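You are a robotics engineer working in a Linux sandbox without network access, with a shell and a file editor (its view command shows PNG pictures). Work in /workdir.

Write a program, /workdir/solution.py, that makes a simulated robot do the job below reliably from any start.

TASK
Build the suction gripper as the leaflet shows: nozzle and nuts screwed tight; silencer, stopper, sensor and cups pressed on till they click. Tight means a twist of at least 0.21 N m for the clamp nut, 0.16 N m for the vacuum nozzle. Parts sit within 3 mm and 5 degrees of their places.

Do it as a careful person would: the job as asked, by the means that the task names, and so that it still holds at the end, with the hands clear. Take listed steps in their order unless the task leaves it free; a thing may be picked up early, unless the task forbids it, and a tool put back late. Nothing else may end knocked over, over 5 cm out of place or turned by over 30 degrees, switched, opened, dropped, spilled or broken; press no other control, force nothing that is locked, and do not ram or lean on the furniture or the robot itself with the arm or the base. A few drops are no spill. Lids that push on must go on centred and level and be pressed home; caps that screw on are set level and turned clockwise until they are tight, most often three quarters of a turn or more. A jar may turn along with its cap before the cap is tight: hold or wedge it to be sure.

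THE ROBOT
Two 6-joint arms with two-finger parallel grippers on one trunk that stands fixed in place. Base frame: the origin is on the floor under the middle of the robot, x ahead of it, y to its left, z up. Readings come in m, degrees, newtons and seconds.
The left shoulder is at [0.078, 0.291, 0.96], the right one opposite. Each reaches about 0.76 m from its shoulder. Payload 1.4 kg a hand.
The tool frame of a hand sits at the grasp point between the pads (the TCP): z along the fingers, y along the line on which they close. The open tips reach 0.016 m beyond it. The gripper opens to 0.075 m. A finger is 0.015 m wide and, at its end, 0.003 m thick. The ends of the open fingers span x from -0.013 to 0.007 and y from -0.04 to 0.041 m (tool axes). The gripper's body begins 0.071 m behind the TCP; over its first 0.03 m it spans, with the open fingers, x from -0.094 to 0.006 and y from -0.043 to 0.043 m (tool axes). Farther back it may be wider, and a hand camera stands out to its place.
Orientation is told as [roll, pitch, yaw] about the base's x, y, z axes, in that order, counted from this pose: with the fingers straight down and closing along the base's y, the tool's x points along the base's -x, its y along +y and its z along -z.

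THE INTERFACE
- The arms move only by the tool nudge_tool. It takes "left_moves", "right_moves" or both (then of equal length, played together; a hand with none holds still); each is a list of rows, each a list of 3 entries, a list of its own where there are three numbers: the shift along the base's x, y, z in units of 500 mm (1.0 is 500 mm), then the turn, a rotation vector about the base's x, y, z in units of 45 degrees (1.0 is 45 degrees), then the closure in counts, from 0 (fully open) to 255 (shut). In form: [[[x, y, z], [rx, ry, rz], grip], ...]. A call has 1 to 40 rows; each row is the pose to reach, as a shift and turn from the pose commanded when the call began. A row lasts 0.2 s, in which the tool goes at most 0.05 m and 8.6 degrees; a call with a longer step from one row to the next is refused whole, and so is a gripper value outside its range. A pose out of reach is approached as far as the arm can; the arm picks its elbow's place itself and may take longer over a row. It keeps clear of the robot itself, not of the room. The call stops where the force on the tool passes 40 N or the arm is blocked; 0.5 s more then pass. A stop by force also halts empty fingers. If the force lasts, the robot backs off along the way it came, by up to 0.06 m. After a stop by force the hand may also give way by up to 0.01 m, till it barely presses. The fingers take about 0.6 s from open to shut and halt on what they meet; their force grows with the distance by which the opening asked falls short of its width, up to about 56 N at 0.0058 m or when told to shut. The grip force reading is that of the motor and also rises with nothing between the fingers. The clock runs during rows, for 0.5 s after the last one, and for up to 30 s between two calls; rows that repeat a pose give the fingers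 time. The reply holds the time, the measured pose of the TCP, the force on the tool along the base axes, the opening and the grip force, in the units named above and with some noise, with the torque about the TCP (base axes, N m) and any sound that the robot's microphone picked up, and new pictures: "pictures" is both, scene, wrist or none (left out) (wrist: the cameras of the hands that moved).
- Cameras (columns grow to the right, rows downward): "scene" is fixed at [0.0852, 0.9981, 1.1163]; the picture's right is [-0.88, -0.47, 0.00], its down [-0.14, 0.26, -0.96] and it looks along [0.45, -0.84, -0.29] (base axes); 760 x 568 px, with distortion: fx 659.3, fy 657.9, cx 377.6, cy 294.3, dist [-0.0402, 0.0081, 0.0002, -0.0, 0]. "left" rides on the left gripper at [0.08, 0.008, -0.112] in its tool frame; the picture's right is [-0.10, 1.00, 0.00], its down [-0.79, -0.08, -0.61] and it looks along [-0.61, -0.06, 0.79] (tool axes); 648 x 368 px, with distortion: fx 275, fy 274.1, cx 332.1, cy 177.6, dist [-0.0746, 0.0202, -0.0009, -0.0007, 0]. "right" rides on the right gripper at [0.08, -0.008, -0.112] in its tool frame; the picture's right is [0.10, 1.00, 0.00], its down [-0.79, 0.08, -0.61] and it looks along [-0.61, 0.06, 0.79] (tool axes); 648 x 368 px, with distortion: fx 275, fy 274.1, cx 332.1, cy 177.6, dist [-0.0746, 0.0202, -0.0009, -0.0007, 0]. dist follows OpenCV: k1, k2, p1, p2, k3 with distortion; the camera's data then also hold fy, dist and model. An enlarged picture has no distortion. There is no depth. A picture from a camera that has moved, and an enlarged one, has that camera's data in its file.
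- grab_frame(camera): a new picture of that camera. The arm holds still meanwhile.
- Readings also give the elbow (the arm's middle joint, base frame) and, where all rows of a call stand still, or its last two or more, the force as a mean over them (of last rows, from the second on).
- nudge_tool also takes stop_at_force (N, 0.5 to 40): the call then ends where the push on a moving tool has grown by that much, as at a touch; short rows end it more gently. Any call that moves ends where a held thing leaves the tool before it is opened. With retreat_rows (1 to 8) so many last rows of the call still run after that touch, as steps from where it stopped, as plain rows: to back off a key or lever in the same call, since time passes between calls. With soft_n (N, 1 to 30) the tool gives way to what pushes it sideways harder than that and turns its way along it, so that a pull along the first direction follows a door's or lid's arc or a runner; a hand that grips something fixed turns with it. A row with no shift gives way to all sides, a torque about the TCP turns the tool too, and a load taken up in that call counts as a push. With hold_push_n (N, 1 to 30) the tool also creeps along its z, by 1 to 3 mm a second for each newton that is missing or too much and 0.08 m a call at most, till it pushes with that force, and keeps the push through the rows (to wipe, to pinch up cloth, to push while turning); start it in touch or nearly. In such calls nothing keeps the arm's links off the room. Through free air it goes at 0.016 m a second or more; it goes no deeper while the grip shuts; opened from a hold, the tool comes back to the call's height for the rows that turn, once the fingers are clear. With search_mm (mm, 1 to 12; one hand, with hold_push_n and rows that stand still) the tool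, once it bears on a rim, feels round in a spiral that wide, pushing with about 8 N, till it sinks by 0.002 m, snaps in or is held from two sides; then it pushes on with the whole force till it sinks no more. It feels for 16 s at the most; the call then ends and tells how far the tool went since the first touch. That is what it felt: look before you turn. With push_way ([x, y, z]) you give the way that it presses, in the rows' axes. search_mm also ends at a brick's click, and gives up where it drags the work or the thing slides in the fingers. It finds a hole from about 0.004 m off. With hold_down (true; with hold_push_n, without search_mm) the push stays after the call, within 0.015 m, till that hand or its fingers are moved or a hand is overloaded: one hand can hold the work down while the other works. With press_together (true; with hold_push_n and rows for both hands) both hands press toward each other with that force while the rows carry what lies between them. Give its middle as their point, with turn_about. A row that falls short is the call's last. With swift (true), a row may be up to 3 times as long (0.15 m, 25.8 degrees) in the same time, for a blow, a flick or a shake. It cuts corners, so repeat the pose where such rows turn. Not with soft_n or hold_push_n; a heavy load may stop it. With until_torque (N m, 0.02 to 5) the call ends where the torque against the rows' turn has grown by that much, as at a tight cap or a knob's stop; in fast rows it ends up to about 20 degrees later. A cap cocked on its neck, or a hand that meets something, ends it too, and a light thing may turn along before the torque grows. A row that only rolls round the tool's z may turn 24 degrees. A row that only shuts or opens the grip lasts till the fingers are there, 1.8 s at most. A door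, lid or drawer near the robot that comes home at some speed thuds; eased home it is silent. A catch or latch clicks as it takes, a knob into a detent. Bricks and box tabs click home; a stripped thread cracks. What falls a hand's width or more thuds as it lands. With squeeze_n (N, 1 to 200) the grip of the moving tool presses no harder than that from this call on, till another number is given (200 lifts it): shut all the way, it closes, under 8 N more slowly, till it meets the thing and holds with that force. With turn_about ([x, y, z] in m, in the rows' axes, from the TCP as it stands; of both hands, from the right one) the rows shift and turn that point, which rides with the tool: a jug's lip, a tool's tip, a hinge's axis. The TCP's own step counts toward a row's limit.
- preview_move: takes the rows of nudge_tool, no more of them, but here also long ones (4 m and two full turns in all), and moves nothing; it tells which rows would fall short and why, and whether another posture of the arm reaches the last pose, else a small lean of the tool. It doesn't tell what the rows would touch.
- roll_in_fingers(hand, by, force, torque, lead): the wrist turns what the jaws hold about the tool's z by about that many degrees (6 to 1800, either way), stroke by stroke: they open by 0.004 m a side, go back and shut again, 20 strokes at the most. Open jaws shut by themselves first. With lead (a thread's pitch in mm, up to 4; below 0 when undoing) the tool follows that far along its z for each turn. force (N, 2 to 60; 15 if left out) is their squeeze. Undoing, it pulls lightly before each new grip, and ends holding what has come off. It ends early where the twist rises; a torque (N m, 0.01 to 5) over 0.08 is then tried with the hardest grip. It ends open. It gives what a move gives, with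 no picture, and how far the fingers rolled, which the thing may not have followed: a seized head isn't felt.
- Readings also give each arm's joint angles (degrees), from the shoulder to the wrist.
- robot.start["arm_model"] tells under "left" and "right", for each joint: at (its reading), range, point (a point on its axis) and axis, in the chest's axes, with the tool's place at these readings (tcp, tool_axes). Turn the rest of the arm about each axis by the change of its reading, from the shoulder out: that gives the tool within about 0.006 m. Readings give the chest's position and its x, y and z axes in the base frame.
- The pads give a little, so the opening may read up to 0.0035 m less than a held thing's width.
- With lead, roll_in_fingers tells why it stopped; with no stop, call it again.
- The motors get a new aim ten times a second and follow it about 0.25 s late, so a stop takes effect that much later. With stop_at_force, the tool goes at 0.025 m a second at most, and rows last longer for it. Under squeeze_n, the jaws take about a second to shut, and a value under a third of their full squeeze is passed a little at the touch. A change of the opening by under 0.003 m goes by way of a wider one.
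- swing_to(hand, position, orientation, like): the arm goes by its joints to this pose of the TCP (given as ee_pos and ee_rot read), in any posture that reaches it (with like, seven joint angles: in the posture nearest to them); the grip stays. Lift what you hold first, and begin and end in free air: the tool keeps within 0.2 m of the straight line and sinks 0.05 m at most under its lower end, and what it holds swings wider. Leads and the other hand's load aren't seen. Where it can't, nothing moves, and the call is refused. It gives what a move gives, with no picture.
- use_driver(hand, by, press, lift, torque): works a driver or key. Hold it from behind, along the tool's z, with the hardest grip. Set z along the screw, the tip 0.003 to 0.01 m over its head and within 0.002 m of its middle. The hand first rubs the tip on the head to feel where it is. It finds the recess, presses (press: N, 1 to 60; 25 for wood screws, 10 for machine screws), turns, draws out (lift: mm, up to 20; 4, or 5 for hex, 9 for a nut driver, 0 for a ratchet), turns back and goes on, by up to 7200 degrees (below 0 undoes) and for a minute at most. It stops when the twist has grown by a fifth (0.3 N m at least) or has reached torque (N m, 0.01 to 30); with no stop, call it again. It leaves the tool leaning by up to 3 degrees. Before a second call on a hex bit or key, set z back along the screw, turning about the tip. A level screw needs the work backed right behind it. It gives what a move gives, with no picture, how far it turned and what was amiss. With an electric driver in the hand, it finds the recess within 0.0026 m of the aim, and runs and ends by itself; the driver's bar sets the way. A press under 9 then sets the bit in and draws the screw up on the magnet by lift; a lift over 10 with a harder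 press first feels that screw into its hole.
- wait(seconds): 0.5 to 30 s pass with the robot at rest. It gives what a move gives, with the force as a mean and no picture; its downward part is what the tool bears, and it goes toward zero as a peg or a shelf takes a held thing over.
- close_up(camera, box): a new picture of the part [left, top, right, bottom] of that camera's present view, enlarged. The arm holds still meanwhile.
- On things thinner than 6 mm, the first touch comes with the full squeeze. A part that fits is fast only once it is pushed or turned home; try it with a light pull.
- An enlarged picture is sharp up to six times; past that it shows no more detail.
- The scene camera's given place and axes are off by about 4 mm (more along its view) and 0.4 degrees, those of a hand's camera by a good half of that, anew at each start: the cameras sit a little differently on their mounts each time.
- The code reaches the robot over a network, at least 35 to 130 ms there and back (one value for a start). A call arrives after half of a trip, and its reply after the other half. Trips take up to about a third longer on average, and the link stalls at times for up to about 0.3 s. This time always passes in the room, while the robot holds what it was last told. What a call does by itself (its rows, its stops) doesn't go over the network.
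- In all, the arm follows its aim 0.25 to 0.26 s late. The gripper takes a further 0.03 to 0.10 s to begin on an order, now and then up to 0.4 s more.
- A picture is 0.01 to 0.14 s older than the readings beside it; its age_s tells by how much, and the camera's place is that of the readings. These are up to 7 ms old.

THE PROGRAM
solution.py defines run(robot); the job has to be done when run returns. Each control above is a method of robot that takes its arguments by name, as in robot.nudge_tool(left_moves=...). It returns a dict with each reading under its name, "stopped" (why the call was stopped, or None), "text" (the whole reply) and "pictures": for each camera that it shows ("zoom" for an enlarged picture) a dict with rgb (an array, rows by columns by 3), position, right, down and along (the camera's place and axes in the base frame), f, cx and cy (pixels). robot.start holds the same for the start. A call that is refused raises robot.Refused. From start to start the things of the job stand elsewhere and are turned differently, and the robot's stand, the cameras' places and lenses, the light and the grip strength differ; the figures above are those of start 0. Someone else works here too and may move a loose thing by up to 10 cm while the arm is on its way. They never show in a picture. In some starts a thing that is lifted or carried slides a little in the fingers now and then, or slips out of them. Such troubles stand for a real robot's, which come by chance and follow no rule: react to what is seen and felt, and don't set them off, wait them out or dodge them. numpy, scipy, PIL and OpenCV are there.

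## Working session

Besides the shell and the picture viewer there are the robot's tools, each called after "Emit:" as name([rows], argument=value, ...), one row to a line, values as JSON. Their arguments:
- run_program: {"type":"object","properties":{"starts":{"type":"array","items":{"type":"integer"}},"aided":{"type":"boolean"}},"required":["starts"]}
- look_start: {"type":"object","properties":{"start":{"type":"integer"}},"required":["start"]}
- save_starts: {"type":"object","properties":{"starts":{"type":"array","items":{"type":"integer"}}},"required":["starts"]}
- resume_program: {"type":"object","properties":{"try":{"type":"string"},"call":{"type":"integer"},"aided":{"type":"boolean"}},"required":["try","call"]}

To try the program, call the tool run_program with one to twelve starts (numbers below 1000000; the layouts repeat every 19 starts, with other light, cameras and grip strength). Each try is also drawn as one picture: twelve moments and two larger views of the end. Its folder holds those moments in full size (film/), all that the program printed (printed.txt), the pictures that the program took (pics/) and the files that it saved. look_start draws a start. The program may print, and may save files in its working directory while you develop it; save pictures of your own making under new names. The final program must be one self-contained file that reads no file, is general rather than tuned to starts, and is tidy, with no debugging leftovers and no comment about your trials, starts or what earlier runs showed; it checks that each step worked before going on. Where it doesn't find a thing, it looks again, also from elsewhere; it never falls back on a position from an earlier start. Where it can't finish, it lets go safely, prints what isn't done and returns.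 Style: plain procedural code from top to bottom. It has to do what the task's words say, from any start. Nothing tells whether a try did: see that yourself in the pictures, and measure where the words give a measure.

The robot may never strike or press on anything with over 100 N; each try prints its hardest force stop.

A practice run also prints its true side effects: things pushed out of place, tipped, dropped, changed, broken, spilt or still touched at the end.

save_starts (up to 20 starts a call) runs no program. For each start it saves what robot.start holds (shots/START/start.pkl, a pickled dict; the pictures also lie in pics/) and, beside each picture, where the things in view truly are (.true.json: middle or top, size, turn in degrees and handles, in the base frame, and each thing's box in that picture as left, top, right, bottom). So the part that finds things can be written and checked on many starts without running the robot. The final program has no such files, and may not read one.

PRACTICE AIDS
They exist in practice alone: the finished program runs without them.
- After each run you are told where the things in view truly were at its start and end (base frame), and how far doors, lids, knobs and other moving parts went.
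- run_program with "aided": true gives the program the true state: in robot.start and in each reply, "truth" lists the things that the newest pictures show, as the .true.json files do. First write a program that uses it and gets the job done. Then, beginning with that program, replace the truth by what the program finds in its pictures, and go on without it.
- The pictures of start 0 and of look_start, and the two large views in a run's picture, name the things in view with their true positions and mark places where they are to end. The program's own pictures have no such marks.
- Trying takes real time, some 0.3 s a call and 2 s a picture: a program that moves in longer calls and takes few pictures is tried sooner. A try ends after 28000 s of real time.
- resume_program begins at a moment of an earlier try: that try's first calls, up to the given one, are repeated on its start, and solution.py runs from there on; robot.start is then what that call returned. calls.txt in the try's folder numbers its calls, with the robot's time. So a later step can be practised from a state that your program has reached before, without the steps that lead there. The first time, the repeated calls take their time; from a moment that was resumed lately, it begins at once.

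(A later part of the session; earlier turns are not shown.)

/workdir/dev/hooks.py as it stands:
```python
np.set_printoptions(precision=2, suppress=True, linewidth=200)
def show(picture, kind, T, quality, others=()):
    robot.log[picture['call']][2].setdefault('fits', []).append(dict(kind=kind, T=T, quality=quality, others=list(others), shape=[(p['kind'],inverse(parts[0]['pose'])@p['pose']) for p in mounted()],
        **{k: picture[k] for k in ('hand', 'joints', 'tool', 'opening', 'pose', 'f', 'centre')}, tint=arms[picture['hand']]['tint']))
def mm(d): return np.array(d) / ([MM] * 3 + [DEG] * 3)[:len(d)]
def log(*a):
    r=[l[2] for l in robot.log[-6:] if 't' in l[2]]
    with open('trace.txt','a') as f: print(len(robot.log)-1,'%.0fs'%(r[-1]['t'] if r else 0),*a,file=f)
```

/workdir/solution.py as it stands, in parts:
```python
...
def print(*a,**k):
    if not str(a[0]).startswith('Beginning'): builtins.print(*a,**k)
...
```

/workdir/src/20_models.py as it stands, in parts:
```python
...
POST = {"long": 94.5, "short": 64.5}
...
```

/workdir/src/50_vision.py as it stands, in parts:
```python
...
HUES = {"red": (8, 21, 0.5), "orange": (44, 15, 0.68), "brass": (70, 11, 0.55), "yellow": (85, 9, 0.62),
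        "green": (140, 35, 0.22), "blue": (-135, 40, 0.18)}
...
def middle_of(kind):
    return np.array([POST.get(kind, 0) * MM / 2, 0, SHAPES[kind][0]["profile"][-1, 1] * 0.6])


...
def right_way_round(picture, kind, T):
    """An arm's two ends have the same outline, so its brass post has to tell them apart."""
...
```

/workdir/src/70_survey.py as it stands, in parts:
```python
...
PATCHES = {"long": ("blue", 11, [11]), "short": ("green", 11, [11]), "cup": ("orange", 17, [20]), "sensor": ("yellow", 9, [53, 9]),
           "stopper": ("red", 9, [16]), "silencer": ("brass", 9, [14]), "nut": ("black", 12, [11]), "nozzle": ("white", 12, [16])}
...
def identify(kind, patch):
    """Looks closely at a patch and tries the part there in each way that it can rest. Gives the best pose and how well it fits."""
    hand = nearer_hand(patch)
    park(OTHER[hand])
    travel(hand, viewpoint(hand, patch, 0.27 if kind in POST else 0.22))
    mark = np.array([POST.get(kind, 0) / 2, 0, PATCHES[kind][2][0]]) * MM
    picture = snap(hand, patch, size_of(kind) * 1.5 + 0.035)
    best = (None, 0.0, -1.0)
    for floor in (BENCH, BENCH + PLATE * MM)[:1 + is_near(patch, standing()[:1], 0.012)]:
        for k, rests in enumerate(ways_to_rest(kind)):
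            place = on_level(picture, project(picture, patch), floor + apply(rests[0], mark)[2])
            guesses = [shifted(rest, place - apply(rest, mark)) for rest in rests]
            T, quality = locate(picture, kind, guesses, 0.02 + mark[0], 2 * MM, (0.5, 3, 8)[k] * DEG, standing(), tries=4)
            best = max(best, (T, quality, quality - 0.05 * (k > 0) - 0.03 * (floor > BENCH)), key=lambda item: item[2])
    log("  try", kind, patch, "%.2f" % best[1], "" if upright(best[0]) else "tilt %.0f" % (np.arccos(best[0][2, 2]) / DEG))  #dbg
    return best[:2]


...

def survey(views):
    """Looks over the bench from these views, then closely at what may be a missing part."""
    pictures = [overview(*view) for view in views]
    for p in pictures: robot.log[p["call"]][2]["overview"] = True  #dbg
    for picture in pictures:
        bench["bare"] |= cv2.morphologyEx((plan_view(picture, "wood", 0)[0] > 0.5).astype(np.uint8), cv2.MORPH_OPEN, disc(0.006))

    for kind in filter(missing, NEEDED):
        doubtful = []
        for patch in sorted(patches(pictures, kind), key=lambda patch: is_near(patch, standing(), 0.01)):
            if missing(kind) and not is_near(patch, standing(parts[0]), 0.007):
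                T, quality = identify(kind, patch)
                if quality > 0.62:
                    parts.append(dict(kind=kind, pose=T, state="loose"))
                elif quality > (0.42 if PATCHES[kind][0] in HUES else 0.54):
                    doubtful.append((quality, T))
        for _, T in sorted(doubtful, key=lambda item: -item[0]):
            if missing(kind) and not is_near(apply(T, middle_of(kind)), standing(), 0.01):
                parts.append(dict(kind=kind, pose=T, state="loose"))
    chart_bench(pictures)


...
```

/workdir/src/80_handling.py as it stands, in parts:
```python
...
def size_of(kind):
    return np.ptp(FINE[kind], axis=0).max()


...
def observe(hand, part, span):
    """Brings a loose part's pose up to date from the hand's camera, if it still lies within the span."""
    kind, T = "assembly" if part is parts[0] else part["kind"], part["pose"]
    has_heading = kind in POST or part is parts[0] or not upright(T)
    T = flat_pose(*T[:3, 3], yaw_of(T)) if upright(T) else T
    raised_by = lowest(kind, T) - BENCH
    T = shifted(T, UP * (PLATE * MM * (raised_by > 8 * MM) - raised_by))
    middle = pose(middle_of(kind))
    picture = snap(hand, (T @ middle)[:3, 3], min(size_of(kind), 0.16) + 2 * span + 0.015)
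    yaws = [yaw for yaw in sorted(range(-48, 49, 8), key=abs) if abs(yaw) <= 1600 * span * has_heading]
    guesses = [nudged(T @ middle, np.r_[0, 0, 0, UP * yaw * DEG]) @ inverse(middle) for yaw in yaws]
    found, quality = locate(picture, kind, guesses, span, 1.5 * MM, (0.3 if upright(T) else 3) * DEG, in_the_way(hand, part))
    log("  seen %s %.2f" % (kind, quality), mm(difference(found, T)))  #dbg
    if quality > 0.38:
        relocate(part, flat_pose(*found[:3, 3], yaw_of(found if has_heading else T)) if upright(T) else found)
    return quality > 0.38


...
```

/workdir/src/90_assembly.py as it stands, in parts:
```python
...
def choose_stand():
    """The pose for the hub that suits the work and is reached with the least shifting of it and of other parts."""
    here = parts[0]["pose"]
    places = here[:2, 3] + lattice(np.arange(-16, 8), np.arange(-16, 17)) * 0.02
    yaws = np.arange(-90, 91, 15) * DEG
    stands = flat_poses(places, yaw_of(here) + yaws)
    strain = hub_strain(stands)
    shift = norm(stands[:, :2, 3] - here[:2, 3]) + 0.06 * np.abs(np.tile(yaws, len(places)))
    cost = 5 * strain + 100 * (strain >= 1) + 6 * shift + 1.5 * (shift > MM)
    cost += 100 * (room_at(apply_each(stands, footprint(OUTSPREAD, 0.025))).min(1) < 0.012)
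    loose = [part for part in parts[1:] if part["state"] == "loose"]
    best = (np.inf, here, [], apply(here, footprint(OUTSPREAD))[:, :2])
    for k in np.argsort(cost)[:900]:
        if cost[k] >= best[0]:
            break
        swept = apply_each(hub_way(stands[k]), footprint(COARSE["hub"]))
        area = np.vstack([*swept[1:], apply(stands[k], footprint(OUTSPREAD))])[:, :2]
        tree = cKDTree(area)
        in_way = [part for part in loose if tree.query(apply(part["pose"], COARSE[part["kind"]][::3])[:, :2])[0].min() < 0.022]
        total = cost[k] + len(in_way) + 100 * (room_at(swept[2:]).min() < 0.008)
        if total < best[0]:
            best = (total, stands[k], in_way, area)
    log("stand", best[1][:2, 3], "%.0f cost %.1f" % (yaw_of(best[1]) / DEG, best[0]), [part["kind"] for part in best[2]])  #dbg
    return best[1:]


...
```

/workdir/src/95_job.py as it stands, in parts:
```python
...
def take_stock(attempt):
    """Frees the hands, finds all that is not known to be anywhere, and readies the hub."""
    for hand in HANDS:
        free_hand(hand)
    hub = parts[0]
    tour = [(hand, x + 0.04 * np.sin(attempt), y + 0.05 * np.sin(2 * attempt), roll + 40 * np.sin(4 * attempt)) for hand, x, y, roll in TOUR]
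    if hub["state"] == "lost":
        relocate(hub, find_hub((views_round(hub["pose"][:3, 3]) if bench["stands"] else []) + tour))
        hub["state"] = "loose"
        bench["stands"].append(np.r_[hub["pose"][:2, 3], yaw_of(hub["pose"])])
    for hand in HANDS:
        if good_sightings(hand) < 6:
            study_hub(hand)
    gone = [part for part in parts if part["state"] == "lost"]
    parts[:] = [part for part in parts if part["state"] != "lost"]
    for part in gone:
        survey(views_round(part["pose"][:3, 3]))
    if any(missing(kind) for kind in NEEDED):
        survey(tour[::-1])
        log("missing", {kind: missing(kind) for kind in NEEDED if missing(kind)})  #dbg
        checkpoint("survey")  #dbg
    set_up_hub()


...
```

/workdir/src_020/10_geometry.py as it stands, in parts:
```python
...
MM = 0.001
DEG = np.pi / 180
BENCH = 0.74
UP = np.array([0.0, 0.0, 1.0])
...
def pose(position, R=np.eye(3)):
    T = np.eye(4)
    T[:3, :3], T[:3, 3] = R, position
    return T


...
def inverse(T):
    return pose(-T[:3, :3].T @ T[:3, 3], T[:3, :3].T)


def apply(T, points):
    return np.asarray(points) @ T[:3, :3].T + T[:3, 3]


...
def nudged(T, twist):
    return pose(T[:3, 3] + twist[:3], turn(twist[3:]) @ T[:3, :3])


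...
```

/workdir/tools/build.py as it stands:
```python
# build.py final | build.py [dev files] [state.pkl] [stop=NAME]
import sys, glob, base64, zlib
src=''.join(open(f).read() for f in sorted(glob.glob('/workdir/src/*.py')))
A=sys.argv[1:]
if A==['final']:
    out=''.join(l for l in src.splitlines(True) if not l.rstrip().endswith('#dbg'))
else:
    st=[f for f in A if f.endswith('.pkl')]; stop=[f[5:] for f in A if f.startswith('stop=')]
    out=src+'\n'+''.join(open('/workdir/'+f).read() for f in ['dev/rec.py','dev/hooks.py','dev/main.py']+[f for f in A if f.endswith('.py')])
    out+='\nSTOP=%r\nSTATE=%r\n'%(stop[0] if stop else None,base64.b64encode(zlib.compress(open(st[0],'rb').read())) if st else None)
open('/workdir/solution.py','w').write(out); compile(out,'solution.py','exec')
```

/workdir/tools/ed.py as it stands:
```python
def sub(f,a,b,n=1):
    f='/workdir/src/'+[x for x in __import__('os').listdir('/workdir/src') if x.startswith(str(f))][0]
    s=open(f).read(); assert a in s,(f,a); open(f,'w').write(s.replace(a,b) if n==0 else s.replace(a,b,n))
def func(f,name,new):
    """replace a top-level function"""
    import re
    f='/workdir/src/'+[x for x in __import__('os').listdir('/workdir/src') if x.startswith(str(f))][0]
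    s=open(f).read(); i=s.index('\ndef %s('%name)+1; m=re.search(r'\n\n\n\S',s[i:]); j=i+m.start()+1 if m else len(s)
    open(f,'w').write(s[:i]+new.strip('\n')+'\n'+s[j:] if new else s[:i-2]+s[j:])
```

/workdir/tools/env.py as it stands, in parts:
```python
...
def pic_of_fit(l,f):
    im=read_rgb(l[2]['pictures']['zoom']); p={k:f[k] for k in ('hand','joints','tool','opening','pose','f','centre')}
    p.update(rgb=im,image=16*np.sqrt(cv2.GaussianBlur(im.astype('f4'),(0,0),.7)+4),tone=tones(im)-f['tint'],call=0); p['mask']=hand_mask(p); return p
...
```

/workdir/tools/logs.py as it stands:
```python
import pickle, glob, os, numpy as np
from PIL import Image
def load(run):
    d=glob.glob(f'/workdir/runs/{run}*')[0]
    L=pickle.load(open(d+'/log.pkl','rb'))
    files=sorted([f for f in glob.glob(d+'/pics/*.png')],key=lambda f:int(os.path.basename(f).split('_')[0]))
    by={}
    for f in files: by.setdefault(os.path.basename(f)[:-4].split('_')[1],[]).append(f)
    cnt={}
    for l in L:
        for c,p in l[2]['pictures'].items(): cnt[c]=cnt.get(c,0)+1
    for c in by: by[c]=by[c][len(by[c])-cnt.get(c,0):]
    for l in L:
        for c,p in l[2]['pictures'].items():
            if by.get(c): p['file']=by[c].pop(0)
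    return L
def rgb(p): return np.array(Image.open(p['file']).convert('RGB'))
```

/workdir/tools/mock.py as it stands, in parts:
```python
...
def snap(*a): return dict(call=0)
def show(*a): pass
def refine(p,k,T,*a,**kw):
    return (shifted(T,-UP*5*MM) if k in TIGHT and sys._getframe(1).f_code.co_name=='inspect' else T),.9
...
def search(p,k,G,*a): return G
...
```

View /tmp/m.png

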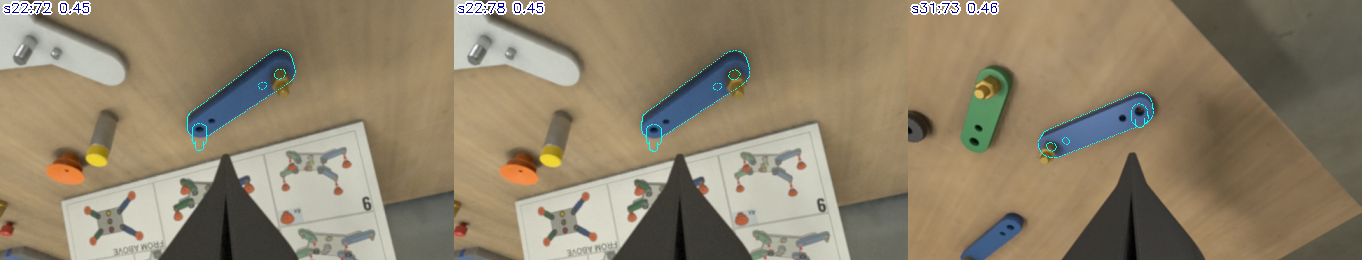

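```bash
cd /workdir && cat tools/ed.py && cat > /tmp/e.py <<'E'
exec(open('/workdir/tools/ed.py').read())
func('50','locate','''def swivelled(kind, T, yaws):
    """A part's pose turned about the upright through its middle by each of these angles (degrees)."""
    middle = pose(middle_of(kind))
    return [nudged(T @ middle, np.r_[0, 0, 0, UP * yaw * DEG]) @ inverse(middle) for yaw in yaws]


def locate(picture, kind, guesses, span, height=2 * MM, tilt=1 * DEG, others=(), tries=2):
    """The pose, near one of the guesses, of a part that rests at about their height and tilt, and how well it fits."""
    spread = [0.02, 0.02, height, tilt, tilt, 10 * DEG]
    starts = search(picture, kind, guesses, span, others)[:tries] + guesses[:1]
    starts = [right_way_round(picture, kind, T) if kind in POST else T for T in starts]
    if len(guesses) > 1:
        starts += search(picture, kind, [G for T in starts[:2] for G in swivelled(kind, T, (-5, -2.5, 2.5, 5))], 0.008, others)[:2]
    fitted = [refine(picture, kind, T, T, spread, others=others, slack=2.5 * MM) for T in starts]
    show(picture, kind, *max(fitted, key=lambda item: item[1]), others)  #dbg
    return max(fitted, key=lambda item: item[1])
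''')
sub('80','''    middle = pose(middle_of(kind))
    picture = snap(hand, (T @ middle)[:3, 3], min(size_of(kind), 0.16) + 2 * span + 0.015)
    yaws = [yaw for yaw in sorted(range(-48, 49, 8), key=abs) if abs(yaw) <= 1600 * span * has_heading]
    guesses = [nudged(T @ middle, np.r_[0, 0, 0, UP * yaw * DEG]) @ inverse(middle) for yaw in yaws]
''','''    picture = snap(hand, apply(T, middle_of(kind)), min(size_of(kind), 0.16) + 2 * span + 0.015)
    guesses = swivelled(kind, T, [yaw for yaw in sorted(range(-48, 49, 8), key=abs) if abs(yaw) <= 1600 * span * has_heading])
''')
sub('70','''    best = (None, 0.0, -1.0)
''','''    best = (None, -1.0)
''')
sub('70','''            best = max(best, (T, quality, quality - 0.05 * (k > 0) - 0.03 * (floor > BENCH)), key=lambda item: item[2])''',
'''            best = max(best, (T, quality - 0.05 * (k > 0) - 0.03 * (floor > BENCH)), key=lambda item: item[1])''')
sub('70','return best[:2]','return best')
sub('70','''def survey(views):
    """Looks over the bench from these views, then closely at what may be a missing part."""''','''def survey(views, last_resort=False):
    """Looks over the bench from these views, then closely at what may be a missing part."""''')
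sub('70','elif quality > (0.42 if PATCHES[kind][0] in HUES else 0.54):','elif last_resort and quality > (0.42 if PATCHES[kind][0] in HUES else 0.52):')
sub('95','survey(tour[::-1])','survey(tour[::-1], last_resort=True)')
E
python3 /tmp/e.py; grep -n "locate(" src/*.py | grep -v relocate; cat src/40_motion.py
```

```text
def sub(f,a,b,n=1):
    f='/workdir/src/'+[x for x in __import__('os').listdir('/workdir/src') if x.startswith(str(f))][0]
    s=open(f).read(); assert a in s,(f,a); open(f,'w').write(s.replace(a,b) if n==0 else s.replace(a,b,n))
def func(f,name,new):
    """replace a top-level function"""
    import re
    f='/workdir/src/'+[x for x in __import__('os').listdir('/workdir/src') if x.startswith(str(f))][0]
    s=open(f).read(); i=s.index('\ndef %s('%name)+1; m=re.search(r'\n\n\n\S',s[i:]); j=i+m.start()+1 if m else len(s)
    open(f,'w').write(s[:i]+new.strip('\n')+'\n'+s[j:] if new else s[:i-2]+s[j:])
src/50_vision.py:238:def locate(picture, kind, guesses, span, height=2 * MM, tilt=1 * DEG, others=(), tries=2):
src/60_calibration.py:67:    T, _ = locate(picture, "assembly", guesses, 0.06 if rough else 0.025, height=0.03, tilt=6 * DEG)
src/70_survey.py:109:            T, quality = locate(picture, kind, guesses, 0.02 + mark[0], 2 * MM, (0.5, 3, 8)[k] * DEG, standing(), tries=4)
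src/80_handling.py:118:    found, quality = locate(picture, kind, guesses, span, 1.5 * MM, (0.3 if upright(T) else 3) * DEG, in_the_way(hand, part))


# ---------------------------------------------------------------- moving the soft arms

class Trouble(Exception):
    """A step has failed and has to be begun again."""


def take_readings(reply):
    for hand in HANDS:
        a, s = reply[hand + "_joint angles"], SIDE[hand]
        q = np.array([-s * a[0], a[1], a[3], a[4], s * (a[5] - 90), s * a[6]]) * DEG
        T, points, axes = chain(hand, q)
        read = pose(reply[hand + "_ee_pos"], Rotation.from_euler("xyz", reply[hand + "_ee_rot"], degrees=True).as_matrix() @ DOWN)
        rows = np.vstack([10 * np.cross(axes, T[:3, 3] - points).T, axes.T, np.eye(6)])
        miss = np.r_[difference(read, T) * [10, 10, 10, 1, 1, 1], np.zeros(6)]
        arms[hand].update(joints=q + np.linalg.lstsq(rows, miss, rcond=None)[0], opening=reply[hand + "_grip_width"])
    if reply.get("heard"):
        sounds.append(str(reply["heard"]))
        log("heard", reply["heard"])  #dbg
    return reply


def play(hand, commands, **options):
    """Sends motor aims, one a row."""
    arm = arms[hand]
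    arm["parked"] = False
    aims = [arm["command"]]
    for q in commands:
        step = difference(chain(hand, q)[0], chain(hand, aims[-1])[0])
        aims += list(np.linspace(aims[-1], q, int(max(norm(step[:3]) / 0.046, norm(step[3:]) / (8 * DEG))) + 2)[1:])
    for first in range(1, len(aims), 20):
        batch = aims[first:first + 20]
        start = chain(hand, arm["command"])[0]
        steps = [difference(chain(hand, q)[0], start) for q in batch]
        rows = [[(d[:3] / 0.5).tolist(), (d[3:] / (45 * DEG)).tolist(), arm["grip"]] for d in steps]
        reply = take_readings(robot.nudge_tool(**{hand + "_moves": rows}, **options))
        arm["command"] = batch[-1]
        robot.note(h=hand, cmd=batch[-1], q=arm["joints"], T=tool_pose(hand))  #dbg
        if reply["stopped"]:
            arm.update(command=arm["joints"], adrift=True)
            raise Trouble("the %s arm was stopped: %s" % (hand, reply["stopped"]))


def anchor(hand, q):
    """An absolute move in free air, after which the commanded pose is known again."""
    T, s, d = chain(hand, q)[0], SIDE[hand], q / DEG
    take_readings(robot.swing_to(hand=hand, position=T[:3, 3].tolist(),
                                 orientation=Rotation.from_matrix(T[:3, :3] @ DOWN).as_euler("xyz", degrees=True).tolist(),
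                                 like=np.array([-s * d[0], d[1], 0, d[2], d[3], 90 + s * d[4], s * d[5]]).tolist()))
    arms[hand].update(command=q, adrift=False)


def lead(hand, q, way):
    """How far the aim has to run ahead of joints that slide that way (-1 to 1); with 0 it leaves them at rest."""
    forward, back = arms[hand]["friction"] * (LAG + LAG_PER_BURDEN * np.abs(burden(q)))
    return (forward - back) / 2 + way * (forward + back) / 2


def bearing_down(hand, q, point):
    """How far the aim has to lie beyond the joints for each newton with which a point of the tool pushes down."""
    return jacobian(hand, q, apply(tool_pose(hand, q), point))[2] / -STIFFNESS


def follow(hand, path, speed=1.0, free=True, push=0.0):
    """Runs along motor angles, easing in and out. In free air it learns the joints' friction from where they end."""
    arm = arms[hand]
    path = np.vstack([arm["joints"], path])
    poses = [chain(hand, q)[0] for q in path]
    steps = np.array([difference(b, a) for a, b in zip(poses, poses[1:])])
    length = np.r_[0, np.cumsum(np.maximum(norm(steps[:, :3]) / 0.036, norm(steps[:, 3:]) / (7 * DEG)) + 1e-6)]
    count = int(length[-1] / speed) + 4
    pace = np.minimum(1, np.minimum(np.arange(1, count + 1) / 2.5, np.arange(count, 0, -1) / 4.5))
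    marks = np.r_[0, np.cumsum(pace)] / pace.sum() * length[-1]
    aims = np.stack([np.interp(marks, length, column) for column in path.T], 1)
    ways = np.tanh(np.diff(aims, axis=0) / pace[:, None] / (0.08 * DEG))
    rows = list(zip(aims[1:], ways)) + [(aims[-1], ways[-1]), (aims[-1], 0)]
    play(hand, [q + lead(hand, q, way) + (push and push * bearing_down(hand, q, PAD)) for q, way in rows])
    short = aims[-1] - arm["joints"]
    if np.abs(short).max() > 3 * DEG:
        arm["adrift"] = True
        log("adrift", hand, short / DEG, aims[-1] / DEG)  #dbg
    elif free:
        for j in np.flatnonzero(np.abs(ways[-3:].mean(0)) > 0.99):
            row = int(ways[-1, j] < 0)
            arm["friction"][row, j] = np.clip(arm["friction"][row, j] + 0.15 * short[j] / DEG * ways[-1, j], 0.5, 1.7)


def glide(hand, goal, speed=0.4, free=True):
    """Moves the tool along a straight line."""
    start = tool_pose(hand)
    step = difference(goal, start)
    q, room = solve(hand, np.array([nudged(start, step * s) for s in np.linspace(0, 1, 13)[1:]]))
    if room.min() < -5 * DEG:
        raise Trouble("out of the %s arm's reach" % hand)
    follow(hand, q, speed, free)


def inch(hand, change, boost):
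    """A small move of the joints: a ramp for those that go far enough to slide evenly, a pulse for the others."""
    q = arms[hand]["joints"]
    way, size = np.sign(change), np.abs(change)
    rest = lead(hand, q, 0)
    slide = lead(hand, q, way) + way * boost / 2
    pulse = rest + 1.5 * (slide - rest) + change / 0.45
    ramp_rows = [q + change / 2 + slide, q + change + slide, q + change + slide]
    pulse_rows = [q + rest, q + pulse, q + rest]
    play(hand, [np.where(size > 0.4 * DEG, a, b) for a, b in zip(ramp_rows, pulse_rows)] + [q + change + rest])
    return arms[hand]["joints"] - q


def correction(hand, goal, point, gauge):
    """The least change of the joints that brings a point of the tool to where the goal has it, and the miss by the gauge."""
    T = tool_pose(hand)
    miss = gauge @ np.r_[apply(goal, point) - apply(T, point), difference(goal, T)[3:]]
    J = gauge @ jacobian(hand, arms[hand]["joints"], apply(T, point))
    ease = np.array([0.2, 0.3, 0.3, 1.2, 1.2, 1.2]) * DEG * max(1, norm(miss) / 2)
    used = np.ones(6)
    for _ in range(3):
        change = np.linalg.solve((J * used).T @ (J * used) + np.diag(ease ** -2), (J * used).T @ miss)
        used = np.abs(change) > np.array([0.1, 0.1, 0.15, 0.03, 0.03, 0.12]) * DEG
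    return change * used, max(norm(miss[:2]), np.abs(miss[2:]).max())


def settle(hand, goal, point, across, height, tilt=0.8 * DEG, way=UP):
    """Works a point of the tool onto the line that runs that way through its goal, against the joints' stiction.
    Each joint is pushed harder or softer by how it answered."""
    gauge, boost = np.diag(1 / np.array([across, across, height, tilt, tilt, tilt])), np.zeros(6)
    gauge[:2, 2] = -way[:2] / way[2] / across
    for attempt in range(20):
        change, miss = correction(hand, goal, point, gauge)
        if miss < 1 + attempt / 8 + (attempt > 14) * MM / across:
            robot.note(settle=(attempt, miss, across))  #dbg
            return
        boost += np.clip((change - inch(hand, change, boost)) * np.sign(change), -0.3 * DEG, 0.15 * DEG)
    arms[hand]["adrift"] = True
    raise Trouble("the %s arm does not come to its place" % hand)


def set_grip(hand, opening, squeeze=200):
    arms[hand]["grip"] = int(np.clip(round(255 * (1 - opening / 0.075)), 0, 255))
    play(hand, [arms[hand]["command"]] * 2, squeeze_n=squeeze)


def press(hand, goal, point, forces):
    """Holds the tool toward the goal while a point of it pushes down with these forces, one a row."""
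    q = solve(hand, goal)[0]
    play(hand, [q + lead(hand, q, 0) + force * bearing_down(hand, q, point) for force in forces])


def relax(hand):
    q = arms[hand]["joints"]
    play(hand, np.linspace(arms[hand]["command"], q + lead(hand, q, 0), 4)[1:])
```

```bash
cd /workdir && python3 - <<'E'
exec(open('/workdir/tools/ed.py').read())
sub('50','if len(guesses) > 1:','if len(guesses) > 1 and span > 0.012:')
E
cat > /tmp/a.py <<'E'
exec(open('/workdir/tools/env.py').read())
L=load_log('021_start32'); robot=types.SimpleNamespace(log=[[0,0,{}]],note=lambda **k:0)
def show(*a): pass
for i in (71,75,77):
    l=L[i];F=l[2]['fits']; p=pic_of_fit(l,F[0]); f=F[0]
    print(locate(p,'long',swivelled('long',f['T'],range(0,360,10)),0.03)[1])
E
python3 /tmp/a.py && python3 tools/build.py && python3 -m pyflakes solution.py 2>&1 | head; tail -5 solution.py
```

```text
0.8190745593100901
0.8169272120741696
0.8211249148906314
python3.13: No module named pyflakes
        robot.save(); log('end',open_steps())
        print('troubles',open('trace.txt').read().count('TROUBLE'))

STOP=None
STATE=None
```

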